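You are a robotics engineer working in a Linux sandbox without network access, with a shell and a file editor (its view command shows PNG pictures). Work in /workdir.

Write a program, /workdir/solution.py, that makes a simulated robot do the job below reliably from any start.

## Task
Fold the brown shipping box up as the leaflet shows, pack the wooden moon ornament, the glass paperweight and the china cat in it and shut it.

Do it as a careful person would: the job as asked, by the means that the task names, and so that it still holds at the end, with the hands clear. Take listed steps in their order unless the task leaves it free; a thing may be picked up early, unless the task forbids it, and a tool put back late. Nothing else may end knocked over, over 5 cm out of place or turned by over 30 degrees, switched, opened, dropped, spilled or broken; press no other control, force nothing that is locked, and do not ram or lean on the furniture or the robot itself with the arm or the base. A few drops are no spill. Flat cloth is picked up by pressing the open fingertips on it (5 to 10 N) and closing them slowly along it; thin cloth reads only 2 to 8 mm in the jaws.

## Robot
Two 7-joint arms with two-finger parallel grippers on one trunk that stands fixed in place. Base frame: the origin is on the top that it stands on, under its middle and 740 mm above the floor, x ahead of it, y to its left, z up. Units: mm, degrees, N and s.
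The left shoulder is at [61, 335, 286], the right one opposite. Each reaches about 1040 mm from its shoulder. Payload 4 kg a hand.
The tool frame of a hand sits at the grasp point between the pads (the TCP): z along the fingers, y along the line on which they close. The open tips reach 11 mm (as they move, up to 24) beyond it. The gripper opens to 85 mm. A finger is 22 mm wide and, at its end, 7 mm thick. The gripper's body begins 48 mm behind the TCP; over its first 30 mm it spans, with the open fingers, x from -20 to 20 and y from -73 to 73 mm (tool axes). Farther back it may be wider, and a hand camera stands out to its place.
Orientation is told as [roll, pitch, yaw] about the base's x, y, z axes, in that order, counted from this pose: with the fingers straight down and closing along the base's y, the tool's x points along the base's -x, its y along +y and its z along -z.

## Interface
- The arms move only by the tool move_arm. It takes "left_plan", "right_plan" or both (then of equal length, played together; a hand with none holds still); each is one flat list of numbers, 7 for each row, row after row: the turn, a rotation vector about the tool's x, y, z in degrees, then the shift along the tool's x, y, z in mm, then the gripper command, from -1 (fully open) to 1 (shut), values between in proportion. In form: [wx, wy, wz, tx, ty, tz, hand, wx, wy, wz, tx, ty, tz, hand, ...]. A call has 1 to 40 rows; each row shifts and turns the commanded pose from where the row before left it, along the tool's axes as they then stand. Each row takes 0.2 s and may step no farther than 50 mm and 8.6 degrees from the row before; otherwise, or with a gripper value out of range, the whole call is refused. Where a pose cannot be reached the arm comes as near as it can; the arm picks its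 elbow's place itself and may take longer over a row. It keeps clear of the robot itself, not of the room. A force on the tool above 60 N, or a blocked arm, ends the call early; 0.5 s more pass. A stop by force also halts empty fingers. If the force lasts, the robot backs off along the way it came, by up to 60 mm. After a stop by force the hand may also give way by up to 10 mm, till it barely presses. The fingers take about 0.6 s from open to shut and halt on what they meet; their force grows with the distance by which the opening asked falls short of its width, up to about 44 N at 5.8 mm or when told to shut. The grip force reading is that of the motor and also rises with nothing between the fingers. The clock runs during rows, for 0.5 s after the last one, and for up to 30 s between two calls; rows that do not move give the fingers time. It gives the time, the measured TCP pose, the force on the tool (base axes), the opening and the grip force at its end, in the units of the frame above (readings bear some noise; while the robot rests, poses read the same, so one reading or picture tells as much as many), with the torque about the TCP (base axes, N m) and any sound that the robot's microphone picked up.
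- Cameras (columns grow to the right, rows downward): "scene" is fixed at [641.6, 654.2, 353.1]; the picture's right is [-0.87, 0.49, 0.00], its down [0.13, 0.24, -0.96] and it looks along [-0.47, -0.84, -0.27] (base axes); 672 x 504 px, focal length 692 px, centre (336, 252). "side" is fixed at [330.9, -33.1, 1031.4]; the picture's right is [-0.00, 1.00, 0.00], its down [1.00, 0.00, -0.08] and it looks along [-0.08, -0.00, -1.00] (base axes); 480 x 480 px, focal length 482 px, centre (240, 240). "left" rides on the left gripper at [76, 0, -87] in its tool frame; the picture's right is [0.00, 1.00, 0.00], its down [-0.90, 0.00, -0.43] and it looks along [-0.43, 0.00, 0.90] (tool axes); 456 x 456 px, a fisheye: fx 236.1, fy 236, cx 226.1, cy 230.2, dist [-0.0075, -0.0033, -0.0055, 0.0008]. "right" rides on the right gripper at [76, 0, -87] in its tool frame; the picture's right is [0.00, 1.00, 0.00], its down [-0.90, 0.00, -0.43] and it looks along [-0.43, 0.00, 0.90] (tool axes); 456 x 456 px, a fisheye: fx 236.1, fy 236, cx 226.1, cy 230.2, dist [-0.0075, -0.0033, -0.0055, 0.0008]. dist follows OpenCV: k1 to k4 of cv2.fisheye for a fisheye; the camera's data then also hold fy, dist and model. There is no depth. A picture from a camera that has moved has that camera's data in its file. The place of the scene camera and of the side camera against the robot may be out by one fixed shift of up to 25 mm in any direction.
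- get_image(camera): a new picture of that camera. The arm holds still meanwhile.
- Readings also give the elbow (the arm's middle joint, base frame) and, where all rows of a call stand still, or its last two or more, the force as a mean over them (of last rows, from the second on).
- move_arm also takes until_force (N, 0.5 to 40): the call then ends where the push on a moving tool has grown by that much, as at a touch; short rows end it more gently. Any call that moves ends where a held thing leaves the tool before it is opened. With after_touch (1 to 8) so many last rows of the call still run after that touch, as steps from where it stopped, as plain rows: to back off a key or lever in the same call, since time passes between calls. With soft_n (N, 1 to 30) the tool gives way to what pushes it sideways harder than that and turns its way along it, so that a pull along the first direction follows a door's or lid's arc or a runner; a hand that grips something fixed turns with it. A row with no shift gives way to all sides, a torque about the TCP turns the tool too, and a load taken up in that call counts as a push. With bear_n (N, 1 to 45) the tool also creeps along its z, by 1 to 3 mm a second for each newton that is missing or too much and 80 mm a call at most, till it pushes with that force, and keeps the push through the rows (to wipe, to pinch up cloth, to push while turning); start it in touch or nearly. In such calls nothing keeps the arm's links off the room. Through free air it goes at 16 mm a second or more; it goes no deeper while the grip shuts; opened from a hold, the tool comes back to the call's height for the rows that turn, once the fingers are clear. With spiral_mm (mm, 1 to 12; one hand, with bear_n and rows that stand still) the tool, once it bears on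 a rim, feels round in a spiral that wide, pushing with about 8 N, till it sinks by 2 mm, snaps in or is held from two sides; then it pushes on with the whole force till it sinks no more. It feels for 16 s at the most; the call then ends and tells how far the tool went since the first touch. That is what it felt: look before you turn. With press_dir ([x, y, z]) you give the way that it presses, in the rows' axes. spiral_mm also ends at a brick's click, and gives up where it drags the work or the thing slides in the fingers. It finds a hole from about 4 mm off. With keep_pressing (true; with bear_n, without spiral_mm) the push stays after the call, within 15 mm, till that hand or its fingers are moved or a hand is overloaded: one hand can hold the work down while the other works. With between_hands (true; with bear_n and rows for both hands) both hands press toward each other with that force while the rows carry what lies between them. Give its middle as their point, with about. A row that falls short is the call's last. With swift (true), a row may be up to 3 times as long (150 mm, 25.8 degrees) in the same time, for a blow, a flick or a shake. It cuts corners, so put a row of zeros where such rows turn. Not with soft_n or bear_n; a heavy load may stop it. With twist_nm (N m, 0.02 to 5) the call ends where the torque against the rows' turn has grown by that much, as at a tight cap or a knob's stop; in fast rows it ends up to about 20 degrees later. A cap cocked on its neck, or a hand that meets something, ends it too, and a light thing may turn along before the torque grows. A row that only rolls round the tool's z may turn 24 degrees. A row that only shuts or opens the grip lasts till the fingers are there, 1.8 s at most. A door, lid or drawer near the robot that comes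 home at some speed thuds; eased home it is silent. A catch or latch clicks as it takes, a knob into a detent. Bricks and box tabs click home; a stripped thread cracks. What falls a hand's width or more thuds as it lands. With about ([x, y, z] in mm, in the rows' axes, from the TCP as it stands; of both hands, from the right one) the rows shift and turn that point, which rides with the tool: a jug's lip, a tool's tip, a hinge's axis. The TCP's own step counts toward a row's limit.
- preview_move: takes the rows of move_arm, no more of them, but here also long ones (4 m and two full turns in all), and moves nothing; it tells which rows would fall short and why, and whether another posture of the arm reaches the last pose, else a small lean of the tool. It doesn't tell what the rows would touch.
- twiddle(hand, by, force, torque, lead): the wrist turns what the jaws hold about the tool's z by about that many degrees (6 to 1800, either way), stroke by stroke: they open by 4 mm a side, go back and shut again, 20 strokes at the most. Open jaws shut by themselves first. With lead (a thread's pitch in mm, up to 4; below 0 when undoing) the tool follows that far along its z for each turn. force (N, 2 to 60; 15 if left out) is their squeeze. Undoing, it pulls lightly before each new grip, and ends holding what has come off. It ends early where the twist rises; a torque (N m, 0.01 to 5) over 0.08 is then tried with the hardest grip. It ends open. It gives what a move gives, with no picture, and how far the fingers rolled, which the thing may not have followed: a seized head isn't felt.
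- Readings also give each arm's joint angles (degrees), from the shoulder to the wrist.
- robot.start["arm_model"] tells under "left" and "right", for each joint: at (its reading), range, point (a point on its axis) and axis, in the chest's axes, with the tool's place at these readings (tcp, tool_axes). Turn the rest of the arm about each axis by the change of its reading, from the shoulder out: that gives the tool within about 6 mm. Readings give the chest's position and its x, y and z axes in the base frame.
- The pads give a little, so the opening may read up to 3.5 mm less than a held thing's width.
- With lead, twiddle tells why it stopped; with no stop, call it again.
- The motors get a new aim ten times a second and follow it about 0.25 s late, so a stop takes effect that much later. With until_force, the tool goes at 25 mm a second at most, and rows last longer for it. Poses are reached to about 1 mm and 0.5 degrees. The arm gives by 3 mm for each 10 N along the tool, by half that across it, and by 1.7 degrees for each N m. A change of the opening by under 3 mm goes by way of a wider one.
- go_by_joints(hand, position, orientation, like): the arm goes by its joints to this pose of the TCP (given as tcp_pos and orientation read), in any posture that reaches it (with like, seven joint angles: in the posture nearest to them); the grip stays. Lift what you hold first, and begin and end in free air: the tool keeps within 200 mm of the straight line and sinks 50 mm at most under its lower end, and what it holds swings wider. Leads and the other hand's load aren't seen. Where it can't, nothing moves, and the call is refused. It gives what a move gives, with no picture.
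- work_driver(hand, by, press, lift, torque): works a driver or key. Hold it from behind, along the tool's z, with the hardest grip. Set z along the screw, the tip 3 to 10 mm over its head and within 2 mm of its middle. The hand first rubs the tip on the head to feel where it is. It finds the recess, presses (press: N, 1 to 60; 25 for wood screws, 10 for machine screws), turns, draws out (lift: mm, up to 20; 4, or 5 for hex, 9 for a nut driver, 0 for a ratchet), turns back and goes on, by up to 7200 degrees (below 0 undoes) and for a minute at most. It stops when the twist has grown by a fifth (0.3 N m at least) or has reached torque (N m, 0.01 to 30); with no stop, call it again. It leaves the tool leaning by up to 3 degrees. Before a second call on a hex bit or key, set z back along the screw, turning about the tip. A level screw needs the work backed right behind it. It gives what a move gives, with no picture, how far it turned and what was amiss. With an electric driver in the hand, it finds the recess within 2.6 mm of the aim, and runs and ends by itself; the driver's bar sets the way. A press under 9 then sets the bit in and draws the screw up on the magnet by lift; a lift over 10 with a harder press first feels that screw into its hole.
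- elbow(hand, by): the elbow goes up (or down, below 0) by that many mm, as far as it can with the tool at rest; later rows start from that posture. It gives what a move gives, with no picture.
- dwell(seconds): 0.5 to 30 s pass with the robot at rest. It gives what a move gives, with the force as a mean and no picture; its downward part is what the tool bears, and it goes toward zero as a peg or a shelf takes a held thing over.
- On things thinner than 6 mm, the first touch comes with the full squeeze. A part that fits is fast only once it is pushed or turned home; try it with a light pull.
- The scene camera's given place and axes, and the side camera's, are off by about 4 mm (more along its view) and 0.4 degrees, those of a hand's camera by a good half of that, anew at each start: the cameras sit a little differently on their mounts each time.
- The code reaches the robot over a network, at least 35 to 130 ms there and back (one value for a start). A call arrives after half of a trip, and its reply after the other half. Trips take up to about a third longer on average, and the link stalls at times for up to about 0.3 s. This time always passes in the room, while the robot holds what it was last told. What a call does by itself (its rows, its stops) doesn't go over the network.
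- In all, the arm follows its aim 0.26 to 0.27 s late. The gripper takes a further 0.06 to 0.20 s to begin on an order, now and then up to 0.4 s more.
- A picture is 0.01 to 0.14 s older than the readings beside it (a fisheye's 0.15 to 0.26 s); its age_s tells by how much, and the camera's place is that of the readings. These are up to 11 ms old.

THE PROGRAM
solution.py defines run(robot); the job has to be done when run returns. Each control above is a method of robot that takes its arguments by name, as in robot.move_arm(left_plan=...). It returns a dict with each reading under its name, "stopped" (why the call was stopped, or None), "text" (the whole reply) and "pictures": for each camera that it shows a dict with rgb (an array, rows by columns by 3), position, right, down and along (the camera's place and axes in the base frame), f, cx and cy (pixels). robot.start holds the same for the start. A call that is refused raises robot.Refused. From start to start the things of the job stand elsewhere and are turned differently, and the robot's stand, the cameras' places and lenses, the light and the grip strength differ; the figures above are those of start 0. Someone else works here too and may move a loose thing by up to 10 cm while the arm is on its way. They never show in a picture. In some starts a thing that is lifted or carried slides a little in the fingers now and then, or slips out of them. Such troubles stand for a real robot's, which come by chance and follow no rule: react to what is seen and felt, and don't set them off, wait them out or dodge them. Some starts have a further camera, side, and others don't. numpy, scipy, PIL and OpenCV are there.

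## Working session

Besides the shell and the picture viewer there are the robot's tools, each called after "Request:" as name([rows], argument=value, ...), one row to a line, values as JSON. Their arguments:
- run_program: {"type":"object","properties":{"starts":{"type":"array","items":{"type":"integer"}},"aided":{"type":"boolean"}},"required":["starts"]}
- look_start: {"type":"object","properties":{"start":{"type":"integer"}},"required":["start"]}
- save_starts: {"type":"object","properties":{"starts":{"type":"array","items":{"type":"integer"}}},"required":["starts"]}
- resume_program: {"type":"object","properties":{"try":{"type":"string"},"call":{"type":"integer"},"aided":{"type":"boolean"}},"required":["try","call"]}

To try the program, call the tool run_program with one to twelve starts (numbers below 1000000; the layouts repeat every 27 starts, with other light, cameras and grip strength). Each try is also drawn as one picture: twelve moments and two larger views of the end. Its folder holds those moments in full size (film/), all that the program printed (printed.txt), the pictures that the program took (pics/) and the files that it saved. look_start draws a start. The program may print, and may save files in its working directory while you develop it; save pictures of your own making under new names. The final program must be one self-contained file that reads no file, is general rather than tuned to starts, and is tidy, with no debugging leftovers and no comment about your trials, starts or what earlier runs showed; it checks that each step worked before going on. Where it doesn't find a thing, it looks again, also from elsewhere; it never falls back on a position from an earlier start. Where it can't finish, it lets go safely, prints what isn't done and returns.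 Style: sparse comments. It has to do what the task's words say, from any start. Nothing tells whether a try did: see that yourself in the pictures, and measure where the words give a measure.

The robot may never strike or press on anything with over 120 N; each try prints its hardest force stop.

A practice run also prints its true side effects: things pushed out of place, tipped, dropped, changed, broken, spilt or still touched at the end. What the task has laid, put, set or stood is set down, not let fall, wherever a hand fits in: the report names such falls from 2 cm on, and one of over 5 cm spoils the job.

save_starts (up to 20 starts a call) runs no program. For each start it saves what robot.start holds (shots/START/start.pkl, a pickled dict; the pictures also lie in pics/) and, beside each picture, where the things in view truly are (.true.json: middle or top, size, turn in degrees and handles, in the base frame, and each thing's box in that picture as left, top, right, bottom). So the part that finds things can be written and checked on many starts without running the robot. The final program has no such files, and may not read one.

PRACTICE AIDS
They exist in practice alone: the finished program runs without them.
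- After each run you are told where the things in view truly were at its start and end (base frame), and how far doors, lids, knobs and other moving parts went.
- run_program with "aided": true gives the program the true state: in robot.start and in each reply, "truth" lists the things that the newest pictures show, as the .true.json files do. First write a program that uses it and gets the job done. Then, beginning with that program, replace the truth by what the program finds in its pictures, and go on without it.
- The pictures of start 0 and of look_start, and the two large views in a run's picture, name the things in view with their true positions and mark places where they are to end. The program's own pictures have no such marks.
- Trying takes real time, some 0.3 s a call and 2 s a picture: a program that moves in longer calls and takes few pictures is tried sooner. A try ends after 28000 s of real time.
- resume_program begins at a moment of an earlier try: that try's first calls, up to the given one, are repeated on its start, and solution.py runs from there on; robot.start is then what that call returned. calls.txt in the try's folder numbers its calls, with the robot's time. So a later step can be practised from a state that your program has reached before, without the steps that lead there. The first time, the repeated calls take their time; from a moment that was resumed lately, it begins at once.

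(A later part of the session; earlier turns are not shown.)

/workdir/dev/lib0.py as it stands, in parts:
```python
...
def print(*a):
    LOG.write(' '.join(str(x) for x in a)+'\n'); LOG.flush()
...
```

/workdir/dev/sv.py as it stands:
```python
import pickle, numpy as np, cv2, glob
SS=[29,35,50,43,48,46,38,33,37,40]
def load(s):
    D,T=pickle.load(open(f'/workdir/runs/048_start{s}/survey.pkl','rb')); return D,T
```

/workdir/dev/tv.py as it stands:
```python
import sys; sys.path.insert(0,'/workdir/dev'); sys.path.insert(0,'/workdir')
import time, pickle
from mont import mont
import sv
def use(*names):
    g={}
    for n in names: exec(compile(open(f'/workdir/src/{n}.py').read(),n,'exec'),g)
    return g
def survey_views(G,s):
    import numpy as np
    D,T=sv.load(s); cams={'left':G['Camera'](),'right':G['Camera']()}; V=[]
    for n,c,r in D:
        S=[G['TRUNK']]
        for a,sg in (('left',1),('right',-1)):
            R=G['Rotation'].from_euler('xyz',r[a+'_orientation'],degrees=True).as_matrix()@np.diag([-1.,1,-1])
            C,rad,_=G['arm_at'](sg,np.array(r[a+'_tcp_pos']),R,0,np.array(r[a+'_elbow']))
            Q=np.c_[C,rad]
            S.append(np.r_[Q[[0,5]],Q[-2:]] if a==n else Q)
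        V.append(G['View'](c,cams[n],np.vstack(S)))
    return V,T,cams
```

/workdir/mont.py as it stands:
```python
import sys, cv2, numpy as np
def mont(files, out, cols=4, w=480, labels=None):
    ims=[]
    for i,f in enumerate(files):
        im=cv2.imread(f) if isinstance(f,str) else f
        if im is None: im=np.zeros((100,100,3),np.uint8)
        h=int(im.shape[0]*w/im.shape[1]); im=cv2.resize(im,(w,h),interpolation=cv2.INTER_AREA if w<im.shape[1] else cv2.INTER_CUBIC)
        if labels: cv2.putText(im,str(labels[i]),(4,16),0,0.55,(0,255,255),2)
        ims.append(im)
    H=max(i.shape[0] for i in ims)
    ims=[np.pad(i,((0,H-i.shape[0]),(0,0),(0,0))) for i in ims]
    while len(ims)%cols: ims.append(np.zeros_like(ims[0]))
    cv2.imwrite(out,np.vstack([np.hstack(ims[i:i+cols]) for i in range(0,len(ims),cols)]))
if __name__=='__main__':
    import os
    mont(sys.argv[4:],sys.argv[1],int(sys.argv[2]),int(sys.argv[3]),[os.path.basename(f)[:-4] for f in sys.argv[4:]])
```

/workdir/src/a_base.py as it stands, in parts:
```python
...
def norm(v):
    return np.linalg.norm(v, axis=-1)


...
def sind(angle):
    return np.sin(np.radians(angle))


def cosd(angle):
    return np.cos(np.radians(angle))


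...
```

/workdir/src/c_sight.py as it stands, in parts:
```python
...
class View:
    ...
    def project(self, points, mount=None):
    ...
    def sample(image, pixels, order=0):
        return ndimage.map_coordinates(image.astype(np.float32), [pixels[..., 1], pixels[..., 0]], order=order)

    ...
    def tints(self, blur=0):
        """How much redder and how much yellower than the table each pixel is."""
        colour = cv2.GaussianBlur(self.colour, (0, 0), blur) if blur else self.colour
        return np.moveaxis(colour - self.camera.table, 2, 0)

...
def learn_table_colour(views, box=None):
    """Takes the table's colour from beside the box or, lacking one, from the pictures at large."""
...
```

```bash
cd /workdir; cat runs/045_start17/log.txt | cut -c1-220 | tail -70; ls runs/0{18,26,32,41}_start17
```

```text
#3 530s  box [263, -58, 2] 1.0  RS=91 LS=89 LBE=86 FW=89 WT=89 IW=90 BW=49 LID=32 FL=96 RW=35 LW=35
#6 538s fold box [263, -58, 2] 1.0  RS=91 LS=89 RBE=88 LBE=86 FW=89 WT=89 IW=90 BW=49 LID=32 FL=96 RW=35 LW=35 | r [138.2 123.4 126.1] F[ 0.1  0.2 -0.1] | l [-139.8  125.5  125.2] F[ 0.2 -0.2 -0.2]
   s,d 92 -2
#7 539s fold box [263, -58, 2] 1.0  RS=91 LS=89 RBE=88 LBE=86 FW=89 WT=89 IW=90 BW=48 LID=31 FL=96 RW=44 LW=44 | r [131.1 117.7 127. ] F[ 1.  -0.3  0. ] | l [-131.8  119.   126.5] F[-0.8  0.2  0.3]
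   s,d 92 6
#8 540s fold box [263, -58, 2] 1.0  RS=91 LS=89 RBE=88 LBE=86 FW=89 WT=89 IW=90 BW=48 LID=31 FL=96 RW=61 LW=60 | r [123.1 111.4 127.8] F[ 1.3 -0.1  0. ] | l [-123.5  113.6  127.6] F[-1.4 -0.1  0.2]
   s,d 92 13
#9 541s fold box [263, -58, 2] 1.0  RS=91 LS=89 RBE=88 LBE=86 FW=89 WT=89 IW=90 BW=48 LID=31 FL=96 RW=76 LW=76 | r [114.4 109.  128.5] F[ 1.9 -0.3  0. ] | l [-114.6  110.8  128.1] F[-2.2  0.2  1. ]
   s,d 92 16
#10 542s fold box [263, -58, 2] 1.0  RS=91 LS=89 RBE=88 LBE=86 FW=89 WT=89 IW=90 BW=47 LID=32 FL=96 RW=88 LW=88 | r [108.3 107.2 128.6] F[ 5.5 -0.6  0.1] | l [-106.6  109.9  127.7] F[-5.8  0.3  1.2]
   s,d 92 18
#11 544s roll box [264, -58, 2] 1.0  RS=91 LS=89 RBE=88 LBE=86 FW=89 WT=89 IW=90 BW=48 LID=32 FL=96 RW=90 LW=88 | r [107.5 106.4 127.2] F[ 5.8 -0.3  0.9] | l [-105.9  108.3  126.3] F[-5.1  0.1  0.5]
   s,d 91 16
half 96.00357042378243 91.79642957621756
#12 545s squeeze box [264, -58, 2] 1.0  RS=91 LS=89 RBE=88 LBE=86 FW=89 WT=89 IW=90 BW=48 LID=32 FL=96 RW=90 LW=89 | r [107.4 106.6 127.1] F[ 6.5 -0.8  0.9] | l [-105.5  108.2  126.2] F[-6.5  0.8  0.6]
   s,d 91 16
half 95.74541387880058 91.35101569741698
#13 546s squeeze box [264, -58, 2] 1.0  RS=91 LS=89 RBE=88 LBE=86 FW=89 WT=89 IW=90 BW=48 LID=32 FL=96 RW=94 LW=90 | r [106.2 106.  127.1] F[6.8 0.2 0.6] | l [-105.2  107.6  126.4] F[-7.   0.6  0.5]
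   s,d 91 16
#15 548s close box [264, -59, 2] 1.0  RS=91 LS=89 LFE=90 RBE=88 LBE=87 FW=89 WT=89 IW=90 BW=58 LID=36 FL=96 RW=95 LW=92 | r [105.2  76.9 129.3] F[ 5.5 -0.1 -0.4] | l [-105.5   77.6  127.4] F[-5.9  0.4  0.1]
   s,d 91 17
#16 550s close box [264, -59, 2] 1.0  RS=91 LS=89 LFE=90 RBE=88 LBE=88 FW=89 WT=89 IW=90 BW=67 LID=42 FL=96 RW=94 LW=91 | r [105.9  46.1 123.4] F[ 5.9 -0.5  0.7] | l [-105.3   47.4  121.8] F[-5.1 -0.3  0.4]
   s,d 91 19
#17 551s close box [264, -59, 2] 1.0  RS=91 LS=89 LFE=90 RBE=89 LBE=88 FW=89 WT=89 IW=90 BW=76 LID=47 FL=96 RW=95 LW=94 | r [105.8  20.6 112. ] F[ 5.9 -0.2  1.2] | l [-104.2   21.5  110.8] F[-5.9 -0.1  0.1]
   s,d 92 20
#18 553s close box [264, -60, 2] 1.0  RS=91 LS=89 LFE=90 RBE=89 LBE=89 FW=89 WT=89 IW=90 BW=76 LID=52 FL=96 RW=96 LW=94 | r [105.   -3.1  94.2] F[5.7 0.  1.2] | l [-104.4   -1.8   93.1] F[-5.5 -0.  -0.1]
   s,d 93 40
#19 554s down box [264, -60, 2] 1.0  RS=91 LS=89 LFE=90 RBE=89 LBE=89 FW=89 WT=89 IW=90 BW=76 LID=57 FL=96 RW=97 LW=95 | r [105.2  -8.1  85.7] F[5.  0.1 1.1] | l [-104.3   -7.    85.2] F[-5.6 -0.7  0.7]
   s,d 93 42
#20 556s down box [264, -59, 2] 1.0  RS=91 LS=89 LFE=90 RBE=89 LBE=89 FW=89 WT=89 IW=90 BW=76 LID=62 FL=96 RW=97 LW=94 | r [104.8 -12.1  76. ] F[ 5.3 -0.4  0.5] | l [-104.4  -11.    75.6] F[-4.6 -0.2  0.5]
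   s,d 94 43
#21 557s down box [263, -59, 2] 1.0  RS=91 LS=89 LFE=90 RBE=89 LBE=89 FW=89 WT=89 IW=90 BW=76 LID=68 FL=96 RW=98 LW=95 | r [104.4 -14.7  66.3] F[ 5.8 -0.2  0.6] | l [-104.4  -13.6   65.6] F[-5.  -0.5  0.8]
   s,d 94 43
#22 558s down box [263, -59, 2] 1.0  RS=91 LS=89 LFE=90 RBE=89 LBE=89 FW=89 WT=89 IW=90 BW=76 LID=76 FL=96 RW=98 LW=95 | r [104.3 -16.4  54. ] F[ 4.7 -0.4  0.4] | l [-104.4  -15.3   54. ] F[-5.1 -0.5  1.2]
   s,d 95 42
#24 560s let go box [263, -59, 2] 1.0  RS=91 LS=89 LFE=90 RBE=89 LBE=89 FW=89 WT=89 IW=90 BW=76 LID=76 FL=96 RW=89 LW=87 | r [124.8 -16.4  53.2] F[ 0.6 -0.2  0.2] | l [-125.9  -15.4   52.4] F[ 0.1  0.1 -0.3]
   s,d 94 42
#25 566s  box [263, -59, 2] 1.0  RS=91 LS=89 LFE=90 RBE=89 LBE=89 FW=89 WT=89 IW=90 BW=76 LID=76 FL=96 RW=89 LW=87
#30 575s press 80 box [263, -59, 2] 1.0  RS=91 LS=89 LFE=90 RBE=89 LBE=89 FW=89 WT=89 IW=90 BW=88 LID=78 FL=96 RW=88 LW=87 | r [  0.4 -39.7  81.2] F[-0.   0.1  0.3]
#31 576s press 70 box [263, -59, 2] 1.0  RS=91 LS=89 LFE=90 RBE=90 LBE=89 FW=89 WT=89 IW=90 BW=89 LID=81 FL=96 RW=88 LW=87 | r [  0.4 -39.8  70.6] F[0.3 0.  0.8]
#32 577s press 60 box [263, -59, 2] 1.0  RS=91 LS=89 LFE=90 RBE=90 LBE=89 FW=89 WT=89 IW=90 BW=90 LID=84 FL=96 RW=88 LW=87 | r [  0.4 -40.1  61.3] F[-0.  -0.1  0.7]
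#33 579s press 54 box [263, -59, 2] 1.0  RS=91 LS=89 LFE=90 RBE=90 LBE=89 FW=89 WT=89 IW=90 BW=90 LID=87 FL=96 RW=88 LW=87 | r [  0.7 -39.7  55. ] F[ 0.1 -0.6  1.8]
#34 580s press 49 box [263, -59, 2] 1.0  RS=91 LS=89 LFE=90 RBE=90 LBE=89 FW=89 WT=89 IW=90 BW=90 LID=89 FL=96 RW=88 LW=87 | r [  0.2 -39.2  50. ] F[ 0.3 -0.3  1.1]
#35 581s press 46 box [263, -59, 2] 1.0  RS=91 LS=89 LFE=90 RBE=90 LBE=89 FW=89 WT=89 IW=90 BW=90 LID=90 FL=96 RW=88 LW=87 | r [  0.1 -39.5  47.4] F[0.3 0.  2.6]
#36 582s press 43 box [263, -59, 2] 1.0  RS=91 LS=89 LFE=90 RBE=90 LBE=89 FW=89 WT=89 IW=90 BW=90 LID=91 FL=96 RW=88 LW=88 | r [  0.2 -39.4  44.5] F[ 0.6 -0.4  2.9]
#39 588s  box [263, -59, 2] 1.0  RS=91 LS=89 LFE=90 RBE=90 LBE=90 FW=89 WT=89 IW=90 BW=90 LID=92 FL=96 RW=88 LW=88
#40 609s  box [263, -59, 2] 1.0  RS=91 LS=89 LFE=90 RBE=90 LBE=90 FW=89 WT=89 IW=90 BW=90 LID=92 FL=96 RW=88 LW=88
runs/018_start17:
calls.txt
film.png
log.txt
printed.txt
solution.py

runs/026_start17:
calls.txt
film.png
log.txt
printed.txt
solution.py

runs/032_start17:
calls.txt
film.png
log.txt
printed.txt
solution.py

runs/041_start17:
calls.txt
film.png
log.txt
printed.txt
solution.py
```

```bash
cd /workdir; python3 dev/layouts.py; cp m1.png layouts.png; cat runs/018_start17/log.txt | cut -c1-200 | head -5; cat runs/026_start17/log.txt | cut -c1-200 | head -90
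```

```text
#0 0s  box [184, 147, 2] -10.0  
RESYNC 1 right 3.7 0.1 [ 90.7  50.7  26.1  90.8 -28.7  45.4 -62.5] []
#5 19s dragged box [249, -24, 2] -3.0   | r [ 21.2 -42.4 -10.9] F[-1.5  2.3 11. ]
STOP 6 stopped in row 1 (right hand): the held thing left the tool; the commanded pose is now the measured one
#10 28s dragged box [256, -51, 2] 0.0   | r [  0.6  18.2 -11.1] F[0.4 2.9 9. ]
#0 30s  box [255, -52, 2] -1.0  
#9 53s in box [254, -52, 1] 0.0  RS=2 | r [142.6   1.4   1.1] F[19.6 -1.6  0.9] | l [-51.8  -1.    6. ] F[-5.1  7.9 42.4]
#10 55s arc box [253, -52, 1] 0.0  RS=26 | r [138.    1.6  19.2] F[18.7 -1.1  3.2] | l [-52.1  -1.2   5.8] F[-6.   7.9 42.4]
#11 57s arc box [253, -52, 1] 0.0  RS=46 | r [129.1   1.4  32.4] F[10.5 -0.3  4.2] | l [-52.2  -1.3   5.8] F[-5.9  8.  42.4]
#12 59s up box [253, -52, 1] 0.0  RS=93 | r [97.2  0.8 30.4] F[4.6 0.1 1.5] | l [-52.2  -1.4   5.8] F[-6.4  7.8 42.5]
#13 61s over box [253, -52, 1] 0.0  RS=145 RFE=-22 RBE=-22 | r [70.5  1.  21.2] F[15.1 -4.9 14.2] | l [-52.3  -1.4   5.8] F[-5.6  7.4 42.6]
#14 68s dwell 6 box [253, -53, 1] 0.0  RS=157 RFE=-65 RBE=-65 | r [65.8  1.9 17.4] F[ 9.4 -1.6  7.2]
#15 69s rel box [253, -53, 1] 0.0  RS=91 RFE=-32 RBE=-32 | r [118.6  -1.   38.8] F[ 0.3 -0.2  0.3] | l [-52.4  -1.7   5.8] F[-6.1  7.9 42.4]
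#17 72s  box [253, -52, 2] 0.0  RS=91 RFE=-32 RBE=-32
#23 83s in box [259, -51, 1] 0.0  RS=91 RFE=-32 RBE=-32 | l [-138.6    0.     0. ] F[-17.4   1.1   6. ] | r [52.7  0.6  5.6] F[-0.6 -4.9 41.1]
#24 84s more box [261, -50, 1] 0.0  RS=91 RFE=-32 RBE=-32 | l [-136.    0.    0.] F[-19.6  -0.1   6.2] | r [55.1  1.2  5.5] F[ 3.2 -4.2 39.5]
#25 86s arc box [262, -50, 1] 0.0  RS=91 LS=19 RFE=-32 RBE=-32 | l [-132.2    1.3   14.3] F[-16.    0.7  -0.2] | r [56.1  1.6  5.7] F[ 3.5 -3.9 42.1]
#26 88s arc box [262, -50, 1] 0.0  RS=91 LS=41 RFE=-32 RBE=-32 | l [-124.1    1.4   29.3] F[-12.    0.9   4.2] | r [56.3  1.7  5.6] F[ 3.7 -4.  41.6]
#27 90s up box [262, -50, 1] 0.0  RS=91 LS=90 RFE=-32 RBE=-32 | l [-90.8  -0.3  29. ] F[-4.7  0.2  0.9] | r [56.4  1.7  5.6] F[ 3.5 -4.  41.4]
#28 92s over box [262, -50, 1] 0.0  RS=91 LS=143 RFE=-32 LFE=-17 RBE=-32 LBE=-17 | l [-66.9   0.2  19.8] F[-12.2   3.9  13.1] | r [56.4  1.7  5.6] F[ 3.9 -3.9 41.2]
#29 98s dwell 6 box [263, -50, 1] 0.0  RS=91 LS=146 RFE=-32 LFE=-28 RBE=-32 LBE=-28 | l [-75.5  -2.   18.7] F[-9.9  2.8  9. ]
#30 100s rel box [263, -50, 1] 0.0  RS=91 LS=86 RFE=-32 LFE=-12 RBE=-32 LBE=-12 | l [-119.9    0.5   38.3] F[-0.5 -0.2 -0.1] | r [56.5  1.9  5.6] F[ 3.9 -3.6 41.1]
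#32 103s  box [260, -50, 2] 0.0  RS=91 LS=86 RFE=-32 LFE=-12 RBE=-32 LBE=-12
#39 124s over box [260, -50, 2] 0.0  RS=85 LS=86 RFE=160 LFE=-12 RBE=-32 LBE=-12 | r [ 71.1 -41.1  10.4] F[-0.6  0.   0.1]
#41 130s rel box [260, -50, 2] 0.0  RS=85 LS=86 RFE=92 LFE=-12 RBE=-32 LBE=-12 | r [ 63.  -93.1  10.7] F[ 0.4 -0.  -0.2]
#45 138s over box [260, -50, 2] 0.0  RS=85 LS=80 RFE=92 LFE=-12 RBE=-32 LBE=154 | r [-72.1  46.1  10.5] F[ 0.8 -0.  -0. ]
#47 144s rel box [260, -50, 2] 0.0  RS=85 LS=80 RFE=92 LFE=-12 RBE=-32 LBE=88 | r [-64.7  97.9   9.7] F[-0.5  0.2  0.1]
#55 162s over box [260, -50, 2] 0.0  RS=88 LS=80 RFE=92 LFE=-12 RBE=153 LBE=88 | l [69.3 44.8  8.8] F[-0.6  0.3  0.1]
#57 167s rel box [260, -50, 2] 0.0  RS=87 LS=80 RFE=92 LFE=-12 RBE=88 LBE=88 | l [62.8 90.3  9.6] F[-0.1 -0.1  0.1]
#61 177s over box [260, -50, 2] 0.0  RS=87 LS=82 RFE=92 LFE=156 RBE=88 LBE=88 | l [-71.2 -44.    8.6] F[-0.1 -0.4  0.3]
#63 182s rel box [260, -50, 2] 0.0  RS=87 LS=81 RFE=92 LFE=90 RBE=88 LBE=88 | l [-63.8 -96.4   8.2] F[-0.2 -0.  -0.3]
#65 186s  box [260, -50, 2] 0.0  RS=87 LS=81 RFE=92 LFE=90 RBE=88 LBE=88
#75 206s touch box [260, -51, 1] 0.0  RS=87 LS=81 RFE=92 LFE=90 RBE=88 LBE=88 | r [  84.6 -171.3    0.4] F[ 0.3 -0.3 -1.2]
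#76 207s lift box [260, -50, 1] 0.0  RS=87 LS=81 RFE=92 LFE=90 RBE=88 LBE=88 FW=8 WT=5 IW=4 | r [  85.2 -169.4   20.4] F[-0.7 -5.6  0.1]
#77 208s roll box [260, -50, 1] 0.0  RS=87 LS=81 RFE=92 LFE=90 RBE=88 LBE=88 FW=8 WT=5 IW=4 | r [  85.9 -168.7   20.3] F[-0.4 -6.1  0.5]
#78 210s yaw box [260, -50, 1] 0.0  RS=87 LS=81 RFE=92 LFE=90 RBE=88 LBE=88 FW=7 WT=5 IW=4 | r [  85.8 -168.8   20.1] F[-0.2 -5.9  0.1]
#79 211s yaw box [260, -50, 1] 0.0  RS=87 LS=81 RFE=92 LFE=90 RBE=88 LBE=88 FW=7 WT=5 IW=4 | r [  -5.3 -168.9   13.8] F[ 1.3 -7.7  0.6]
#80 213s up box [260, -50, 1] 0.0  RS=87 LS=81 RFE=92 LFE=90 RBE=88 LBE=88 FW=15 WT=13 IW=12 | r [  -5.9 -159.8   35.9] F[-1.  -8.1  2.1]
#81 215s up box [260, -50, 1] 0.0  RS=87 LS=81 RFE=92 LFE=90 RBE=88 LBE=88 FW=56 WT=10 IW=10 | r [  -2.6 -116.1   69.1] F[-0.5 -2.4  1.6]
#82 216s up box [260, -50, 2] 0.0  RS=86 LS=81 RFE=132 LFE=104 RBE=88 LBE=88 FW=92 WT=13 IW=7 | r [ -2.5 -67.9  69.5] F[ 0.3 -8.3  2. ]
RESYNC 84 right 4.0 3.7 [ 51.6  27.2  39.7 136.3 -36.   31.1 -72. ] []
#84 222s rel box [261, -50, 1] 1.0  RS=85 LS=81 RFE=92 LFE=90 RBE=88 LBE=88 FW=50 WT=1 IW=1 | r [  -4.1 -166.2   61.2] F[-0.  -0.7 -0.1]
#87 227s up box [261, -50, 1] 1.0  RS=85 LS=81 RFE=94 LFE=92 RBE=88 LBE=88 FW=91 WT=8 IW=6 | r [ 21.6 -91.4  81.6] F[ 0.5 -2.5  0.2]
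#88 229s over box [261, -50, 1] 1.0  RS=84 LS=82 RFE=120 LFE=106 RBE=88 LBE=88 FW=92 WT=48 IW=40 | r [ 22.3 -52.7  51.6] F[-0.5 -7.2 15.3]
#89 230s flat box [261, -50, 1] 1.0  RS=84 LS=83 RFE=115 LFE=106 RBE=88 LBE=88 FW=92 WT=48 IW=44 | r [ 22.5 -41.   49.4] F[-0.5 -8.5 21.3]
#90 232s down 30 box [261, -50, 1] 1.0  RS=85 LS=84 RFE=113 LFE=105 RBE=88 LBE=88 FW=92 WT=44 IW=56 | r [ 22.4 -41.7  46.1] F[-3.7 -4.6 46.2]
STOP 91 stopped in row 4 (right hand): the force on the tool passed its limit at 63 N (the readings are from after the stop); the commanded pose is now the measured one
#91 233s down 60 box [261, -50, 2] 1.0  RS=91 LS=86 RFE=92 LFE=89 RBE=88 LBE=88 FW=79 WT=46 IW=65 | r [ 23.2 -41.5  45.5] F[0.1 0.5 1.7]
#92 234s down 80 box [259, -67, 2] -1.0  RS=91 LS=86 RFE=90 LFE=89 RBE=88 LBE=88 FW=53 WT=25 IW=50 | r [ 20.8 -66.5  12.3] F[ 0.1 -0.1 -0. ]
#93 235s down 90 box [259, -67, 2] -1.0  RS=91 LS=86 RFE=90 LFE=89 RBE=88 LBE=88 FW=53 WT=25 IW=50 | r [ 20.5 -71.7  12.3] F[ 0.1 -0.4 -0. ]
#94 237s push 6 box [259, -67, 2] -1.0  RS=91 LS=86 RFE=90 LFE=89 RBE=88 LBE=88 FW=53 WT=25 IW=50 | r [ 20.4 -74.6  12.1] F[-0.1  0.  -0.1]
#95 238s push 9 box [259, -67, 2] -1.0  RS=91 LS=86 RFE=90 LFE=89 RBE=88 LBE=88 FW=53 WT=25 IW=50 | r [ 19.8 -78.2  11.9] F[-0.  -0.1 -0. ]
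time_s: 237.8
left_tcp_pos: [260.5, 15.1, 28.9]
left_orientation: [0.4, -17.8, -90.1]
left_contact_force: [0.3, -0.1, 3.0]
left_mean force: [0.35, -0.34, 2.8]
left_ft_torque: [0.02, 0.02, 0.02]
left_finger_gap: 0.0
left_gripper_force: 22.8
left_joint angles: [29.7, 37.6, -24.2, 134.2, -43.7, -4.1, -
#96 239s rel box [259, -67, 2] -1.0  RS=91 LS=86 RFE=90 LFE=89 RBE=88 LBE=88 FW=53 WT=25 IW=50 | r [ 19.8 -56.4  15.6] F[-0.1  0.3 -0.1]
#98 242s  box [259, -67, 2] -1.0  RS=91 LS=86 RFE=90 LFE=89 RBE=88 LBE=88 FW=53 WT=25 IW=50
```

View /workdir/layouts.png

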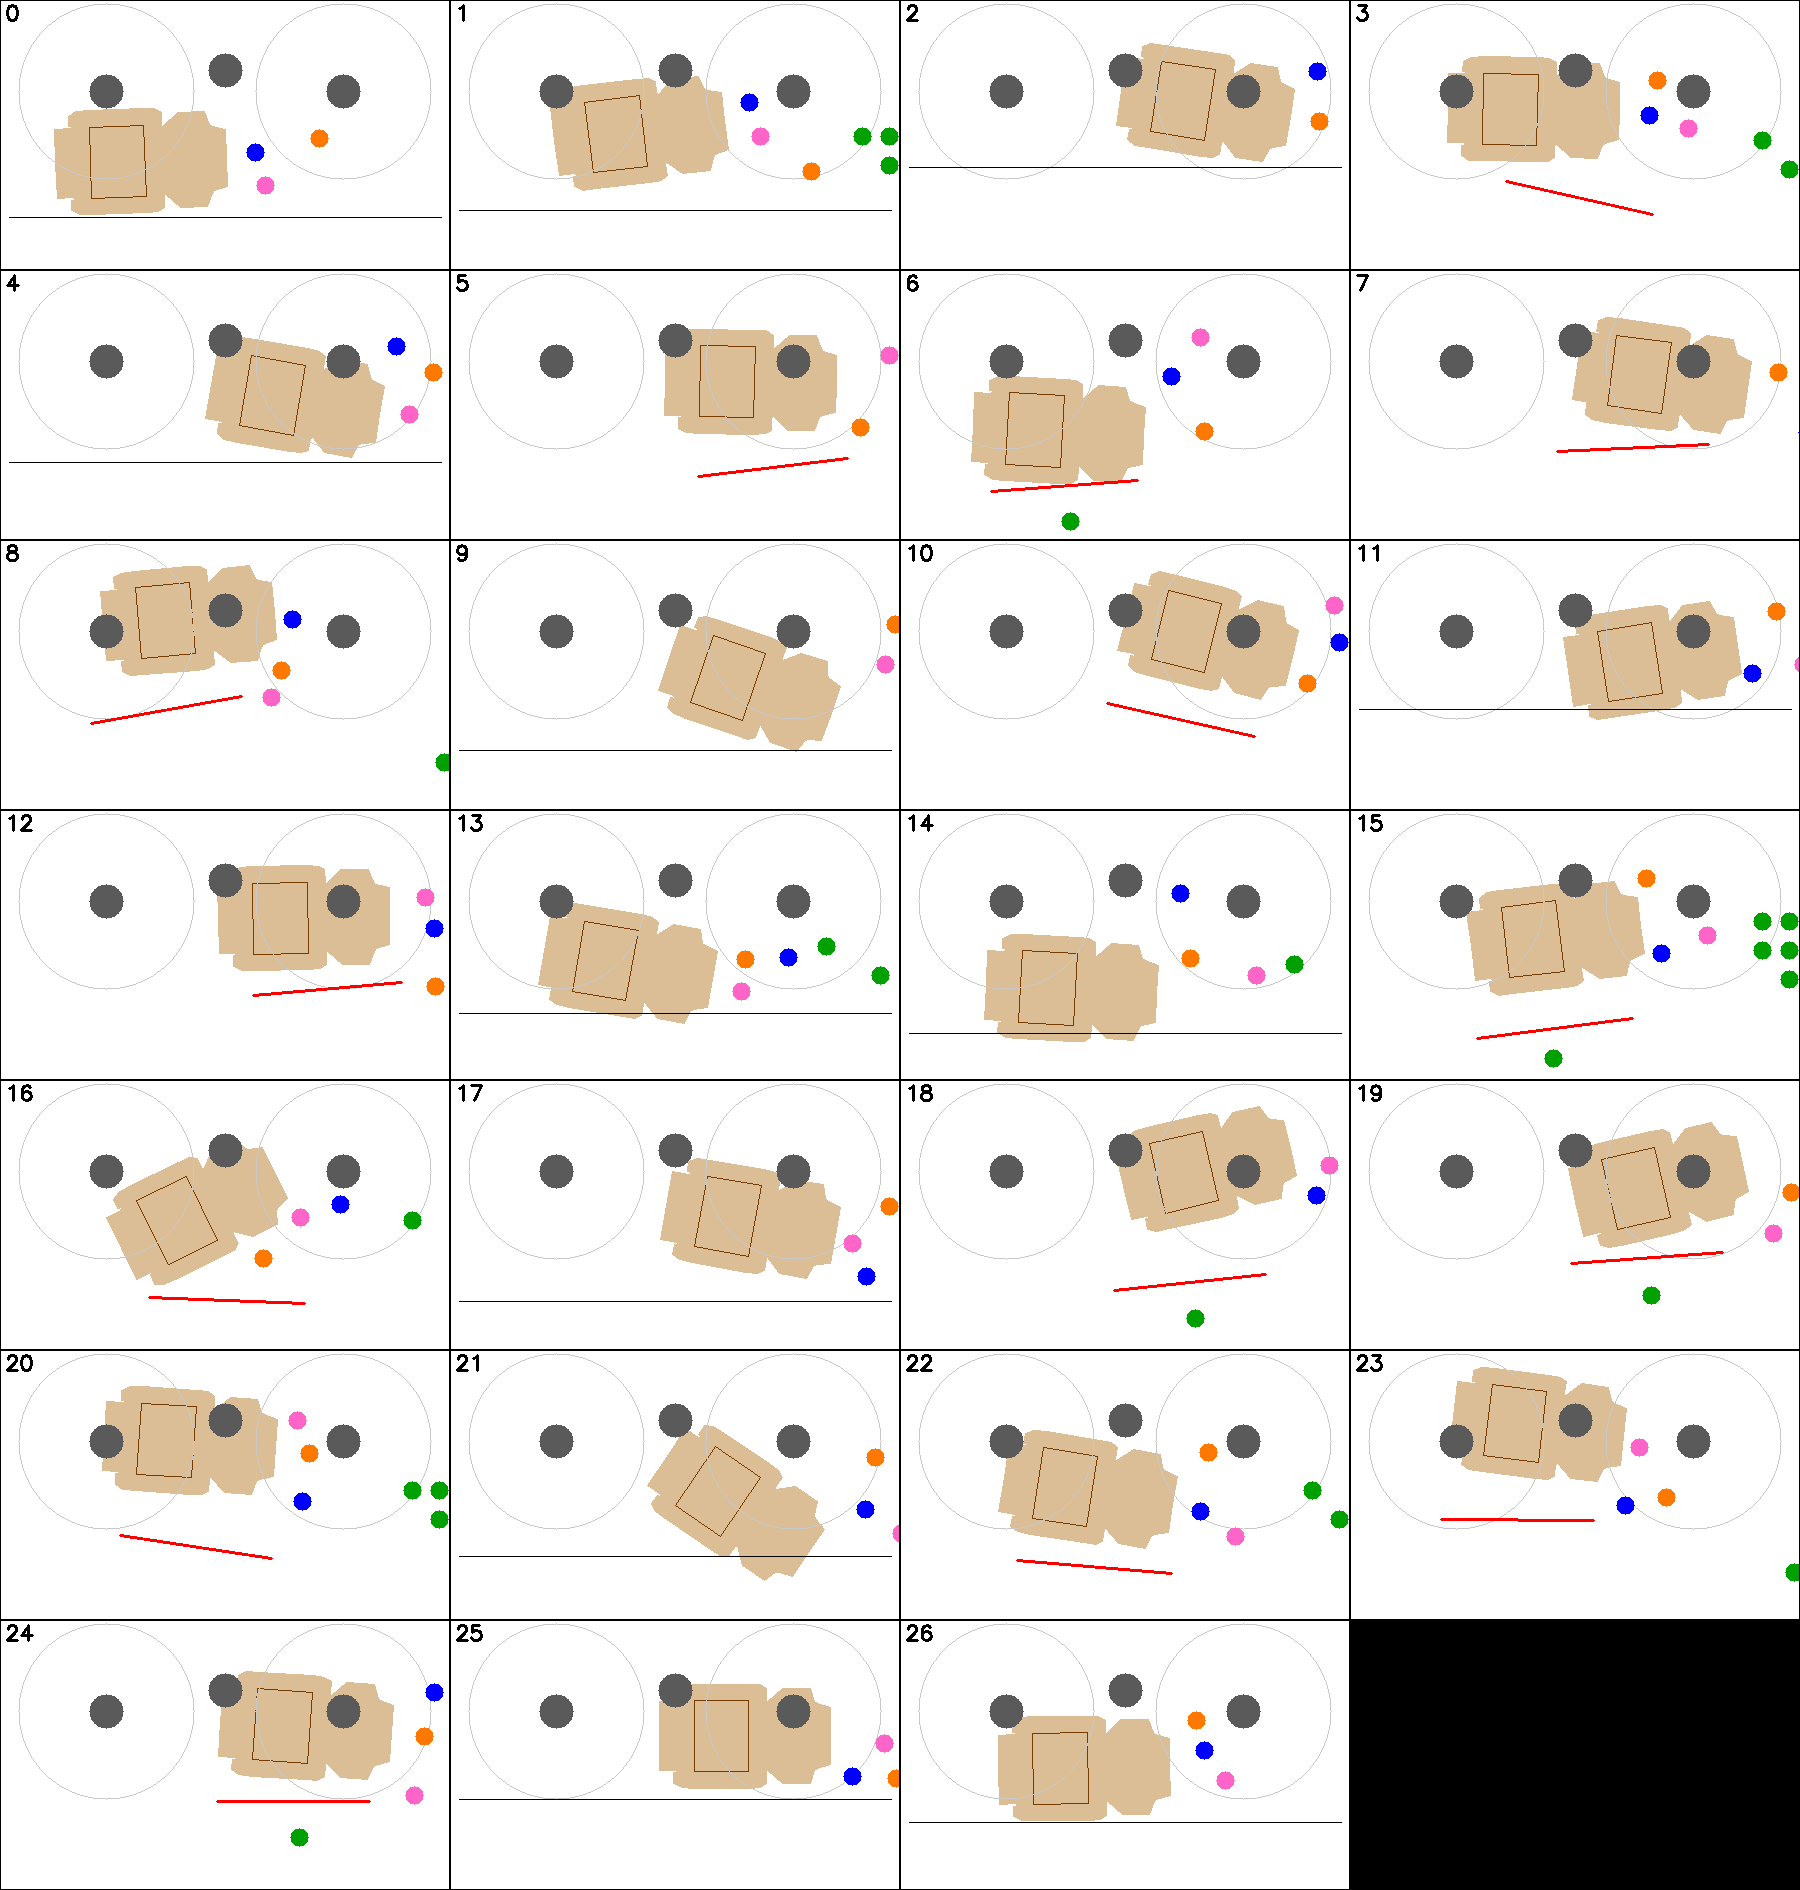

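View /workdir/runs/045_start17/film.png

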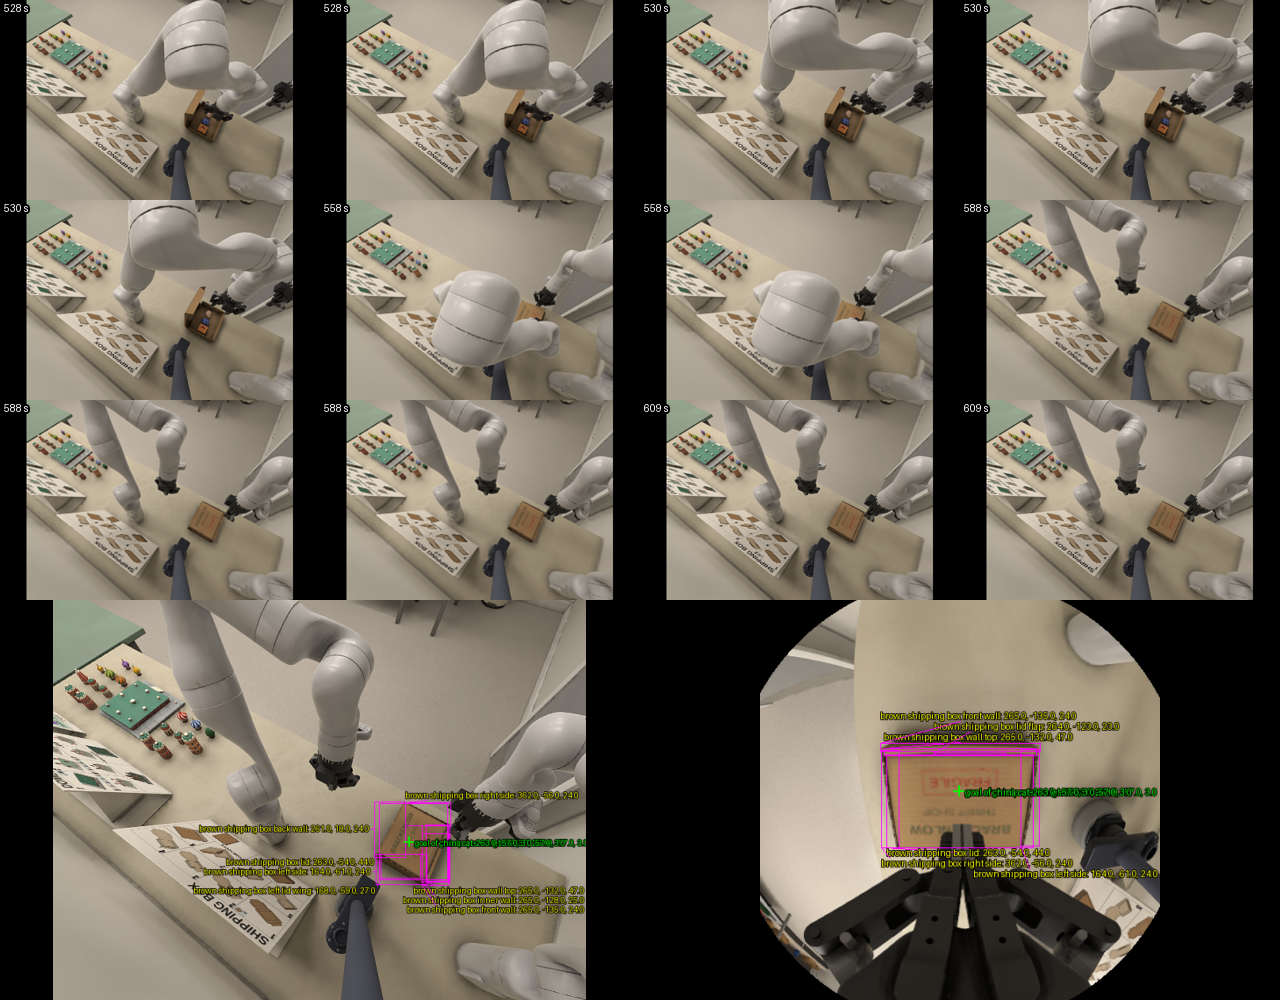

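```bash
cd /workdir; cat > dev/t4.py <<'EOF'
from tv import *
import numpy as np, cv2
ims=[]
for s in (35,29):
    D,T=sv.load(s)
    for n,c,r in D: ims.append(c['rgb'][:,:,::-1])
mont(ims,'/workdir/m1.png',4,400)
for s in sv.SS:
    D,T=sv.load(s); print(s, s%27, [(n[:14],[round(x) for x in t.get('centre',t.get('top'))]) for n,t in T.items() if not n.startswith('brown shipping box ')][:9])
EOF
cd dev; python3 t4.py
```

```text
29 2 [('brown shipping', [85, 160, 2]), ('wooden moon or', [144, 540, 14]), ('glass paperwei', [3, 535, 16]), ('china cat', [76, 652, 14]), ('model tree', [85, 820, 22]), ('wide tower', [5, 820, 47]), ('short tower', [5, 895, 28]), ('tall tower', [-75, 895, 39]), ('large dome', [85, 895, 30])]
35 8 [('brown shipping', [30, 165, 2]), ('wooden moon or', [168, -156, 14]), ('glass paperwei', [27, -187, 16]), ('china cat', [242, -130, 14]), ('leaflet', [376, 149, 133]), ('tall tower', [225, -545, 39]), ('wide tower', [145, -470, 47]), ('short tower', [145, -545, 28]), ('large dome', [65, -545, 30])]
50 23 [('brown shipping', [10, 166, 2]), ('wooden moon or', [216, -253, 14]), ('glass paperwei', [237, -141, 16]), ('china cat', [77, -180, 14]), ('leaflet', [359, 133, 133]), ('tall tower', [225, -545, 39]), ('wide tower', [145, -470, 47]), ('short tower', [145, -545, 28]), ('model tree', [65, -470, 22])]
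43 16 [('brown shipping', [197, 134, 2]), ('wooden moon or', [302, -107, 14]), ('glass paperwei', [150, -320, 16]), ('china cat', [188, -210, 14]), ('leaflet', [494, -15, 133]), ('wide tower', [195, -520, 47]), ('tall tower', [275, -595, 39]), ('large dome', [115, -595, 30]), ('short tower', [195, -595, 28])]
48 21 [('brown shipping', [199, 119, 2]), ('wooden moon or', [104, 557, 14]), ('glass paperwei', [249, 530, 16]), ('china cat', [314, 630, 14]), ('wide tower', [105, 820, 47]), ('model tree', [185, 820, 22]), ('large dome', [185, 895, 30]), ('short tower', [105, 895, 28]), ('small dome', [265, 895, 26])]
46 19 [('brown shipping', [107, -170, 2]), ('wooden moon or', [119, -602, 14]), ('glass paperwei', [28, -689, 16]), ('china cat', [231, -551, 14]), ('leaflet', [403, -212, 133]), ('wide tower', [195, -820, 47]), ('tall tower', [275, -895, 39]), ('model tree', [115, -820, 22]), ('large dome', [115, -895, 30])]
38 11 [('brown shipping', [145, 152, 2]), ('wooden moon or', [3, 560, 14]), ('glass paperwei', [175, 494, 16]), ('china cat', [152, 636, 14]), ('model tree', [85, 820, 22]), ('wide tower', [5, 820, 47]), ('large dome', [85, 895, 30]), ('short tower', [5, 895, 28]), ('tall tower', [-75, 895, 39])]
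33 6 [('brown shipping', [250, 250, 2]), ('wooden moon or', [255, -220, 14]), ('glass paperwei', [101, -130, 16]), ('china cat', [-6, -211, 14]), ('leaflet', [503, 151, 133]), ('wide tower', [195, -420, 47]), ('tall tower', [275, -495, 39]), ('short tower', [195, -495, 28]), ('large dome', [115, -495, 30])]
37 10 [('brown shipping', [60, -170, 2]), ('wooden moon or', [203, -507, 14]), ('glass paperwei', [90, -595, 16]), ('china cat', [-13, -582, 14]), ('leaflet', [389, -129, 133]), ('wide tower', [145, -770, 47]), ('model tree', [65, -770, 22]), ('short tower', [145, -845, 28]), ('tall tower', [225, -845, 39])]
40 13 [('brown shipping', [225, -194, 2]), ('wooden moon or', [220, 197, 14]), ('glass paperwei', [215, 316, 16]), ('china cat', [309, 184, 14]), ('small dome', [265, 570, 26]), ('model tree', [185, 420, 22]), ('large dome', [185, 495, 30]), ('short tower', [105, 495, 28]), ('tall tower', [25, 495, 39])]
```

View /workdir/m1.png

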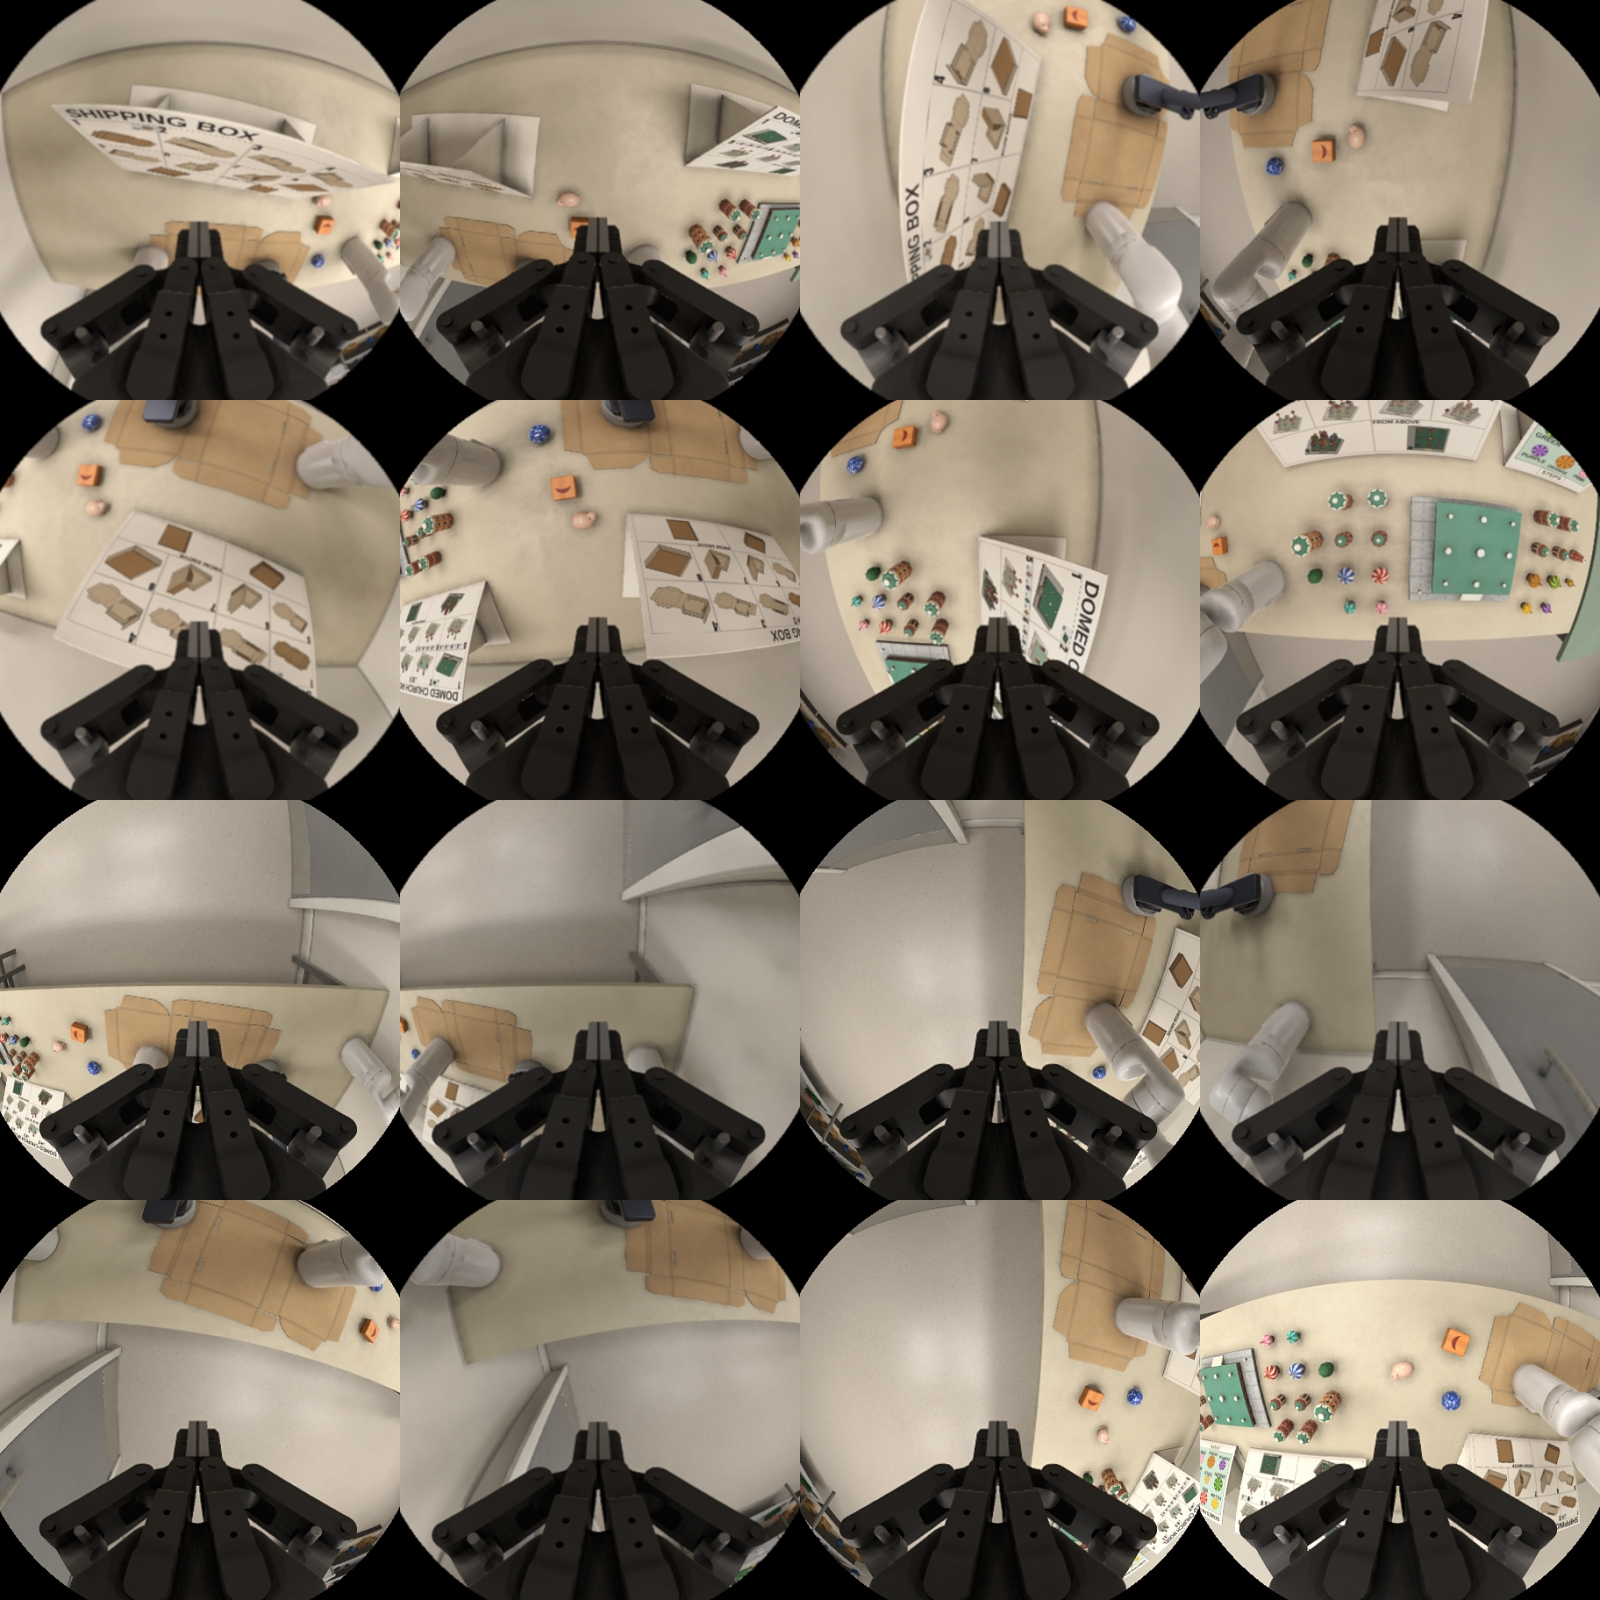

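```bash
cd /workdir; cat > dev/t5.py <<'EOF'
from tv import *
G=use('a_base','b_model','c_sight'); globals().update(G)
np.set_printoptions(precision=2,suppress=True,linewidth=200)
import collections
S=collections.defaultdict(list); crops=[]
for s in sv.SS:
    V,T,cams=survey_views(G,s)
    t=T['brown shipping box']; b=Box(*t['centre'][:2],t['yaw']); learn_table_colour(V,b)
    for n,t in T.items():
        if n.startswith(('brown','leaf')) or 'centre' not in t: continue
        c=np.array(t['centre'],float); vals=[]
        for v in V:
            pts=c+np.array([(x,y,8) for x in range(-12,13,4) for y in range(-12,13,4)])
            px=v.project(pts)
            if v.sample(v.clear,px).min()<1 or norm(c-v.place)>620: continue
            r,y=v.tints(); ring=v.project(c*[1,1,0]+np.array([(50*cosd(a),50*sind(a),0) for a in range(0,360,20)]))
            L=np.log(v.rgb.mean(2)+4)
            vals.append(np.c_[v.sample(r,px),v.sample(y,px),v.sample(L,px)-np.median(v.sample(L,ring))])
        if vals:
            vals=np.vstack(vals); S[n].append(np.percentile(vals,[15,50,85],axis=0).T.ravel())
            if s==35: print(n,t.get('size'))
for n,a in S.items():
    a=np.array(a); print(f'{n[:22]:22}',len(a),np.median(a,0),'| med range r',a[:,1].min().round(2),a[:,1].max().round(2),'y',a[:,4].min().round(2),a[:,4].max().round(2))
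print(sv.load(35)[1]['leaflet']); print(sv.load(35)[1]['china cat'])
EOF
cd dev; python3 t5.py
```

```text
wooden moon ornament [48.0, 48.0, 28.0]
glass paperweight [48.0, 48.0, 31.0]
china cat [55.0, 40.0, 27.0]
tall tower [37.0, 37.0, 77.0]
wide tower [44.0, 44.0, 93.0]
short tower [31.0, 31.0, 55.0]
large dome [36.0, 36.0, 60.0]
small dome [29.0, 29.0, 52.0]
model tree [32.0, 32.0, 44.0]
wooden moon ornament   10 [ 0.31  0.36  0.47  0.16  0.25  0.38 -0.46 -0.17 -0.1 ] | med range r 0.33 0.39 y 0.22 0.39
glass paperweight      10 [-0.27 -0.21 -0.15 -0.64 -0.52 -0.39 -0.56 -0.34 -0.15] | med range r -0.24 -0.18 y -0.58 -0.47
china cat              10 [ 0.07  0.11  0.13 -0.03 -0.01  0.01 -0.12  0.    0.08] | med range r 0.08 0.12 y -0.02 0.0
model tree             9 [-0.48 -0.46 -0.23  0.13  0.22  0.26 -1.08 -0.8  -0.59] | med range r -0.46 -0.42 y 0.21 0.24
wide tower             10 [-0.4  -0.12  0.12 -0.    0.04  0.09 -0.5  -0.35 -0.09] | med range r -0.27 0.02 y 0.01 0.05
short tower            10 [-0.31 -0.04  0.23  0.    0.04  0.09 -0.68 -0.45 -0.18] | med range r -0.09 0.02 y 0.03 0.05
tall tower             10 [-0.38 -0.14  0.09 -0.01  0.03  0.05 -0.51 -0.37 -0.13] | med range r -0.25 0.0 y 0.02 0.04
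large dome             10 [-0.17 -0.12 -0.02 -0.38 -0.29 -0.1  -0.28 -0.13  0.02] | med range r -0.14 0.25 y -0.33 -0.01
small dome             10 [-0.58 -0.25 -0.02 -0.07 -0.04 -0.01 -0.39 -0.2  -0.04] | med range r -0.46 0.09 y -0.11 -0.03
{'name': 'leaflet', 'centre': [376.0, 149.0, 133.0], 'size': [420.0, 193.0, 265.0], 'yaw': -100.0, 'tilt': 0, 'foot_top_z': [0.0, 265.0]}
{'name': 'china cat', 'centre': [242.0, -130.0, 14.0], 'size': [55.0, 40.0, 27.0], 'yaw': -100.0, 'tilt': 0, 'foot_top_z': [0.0, 28.0]}
```

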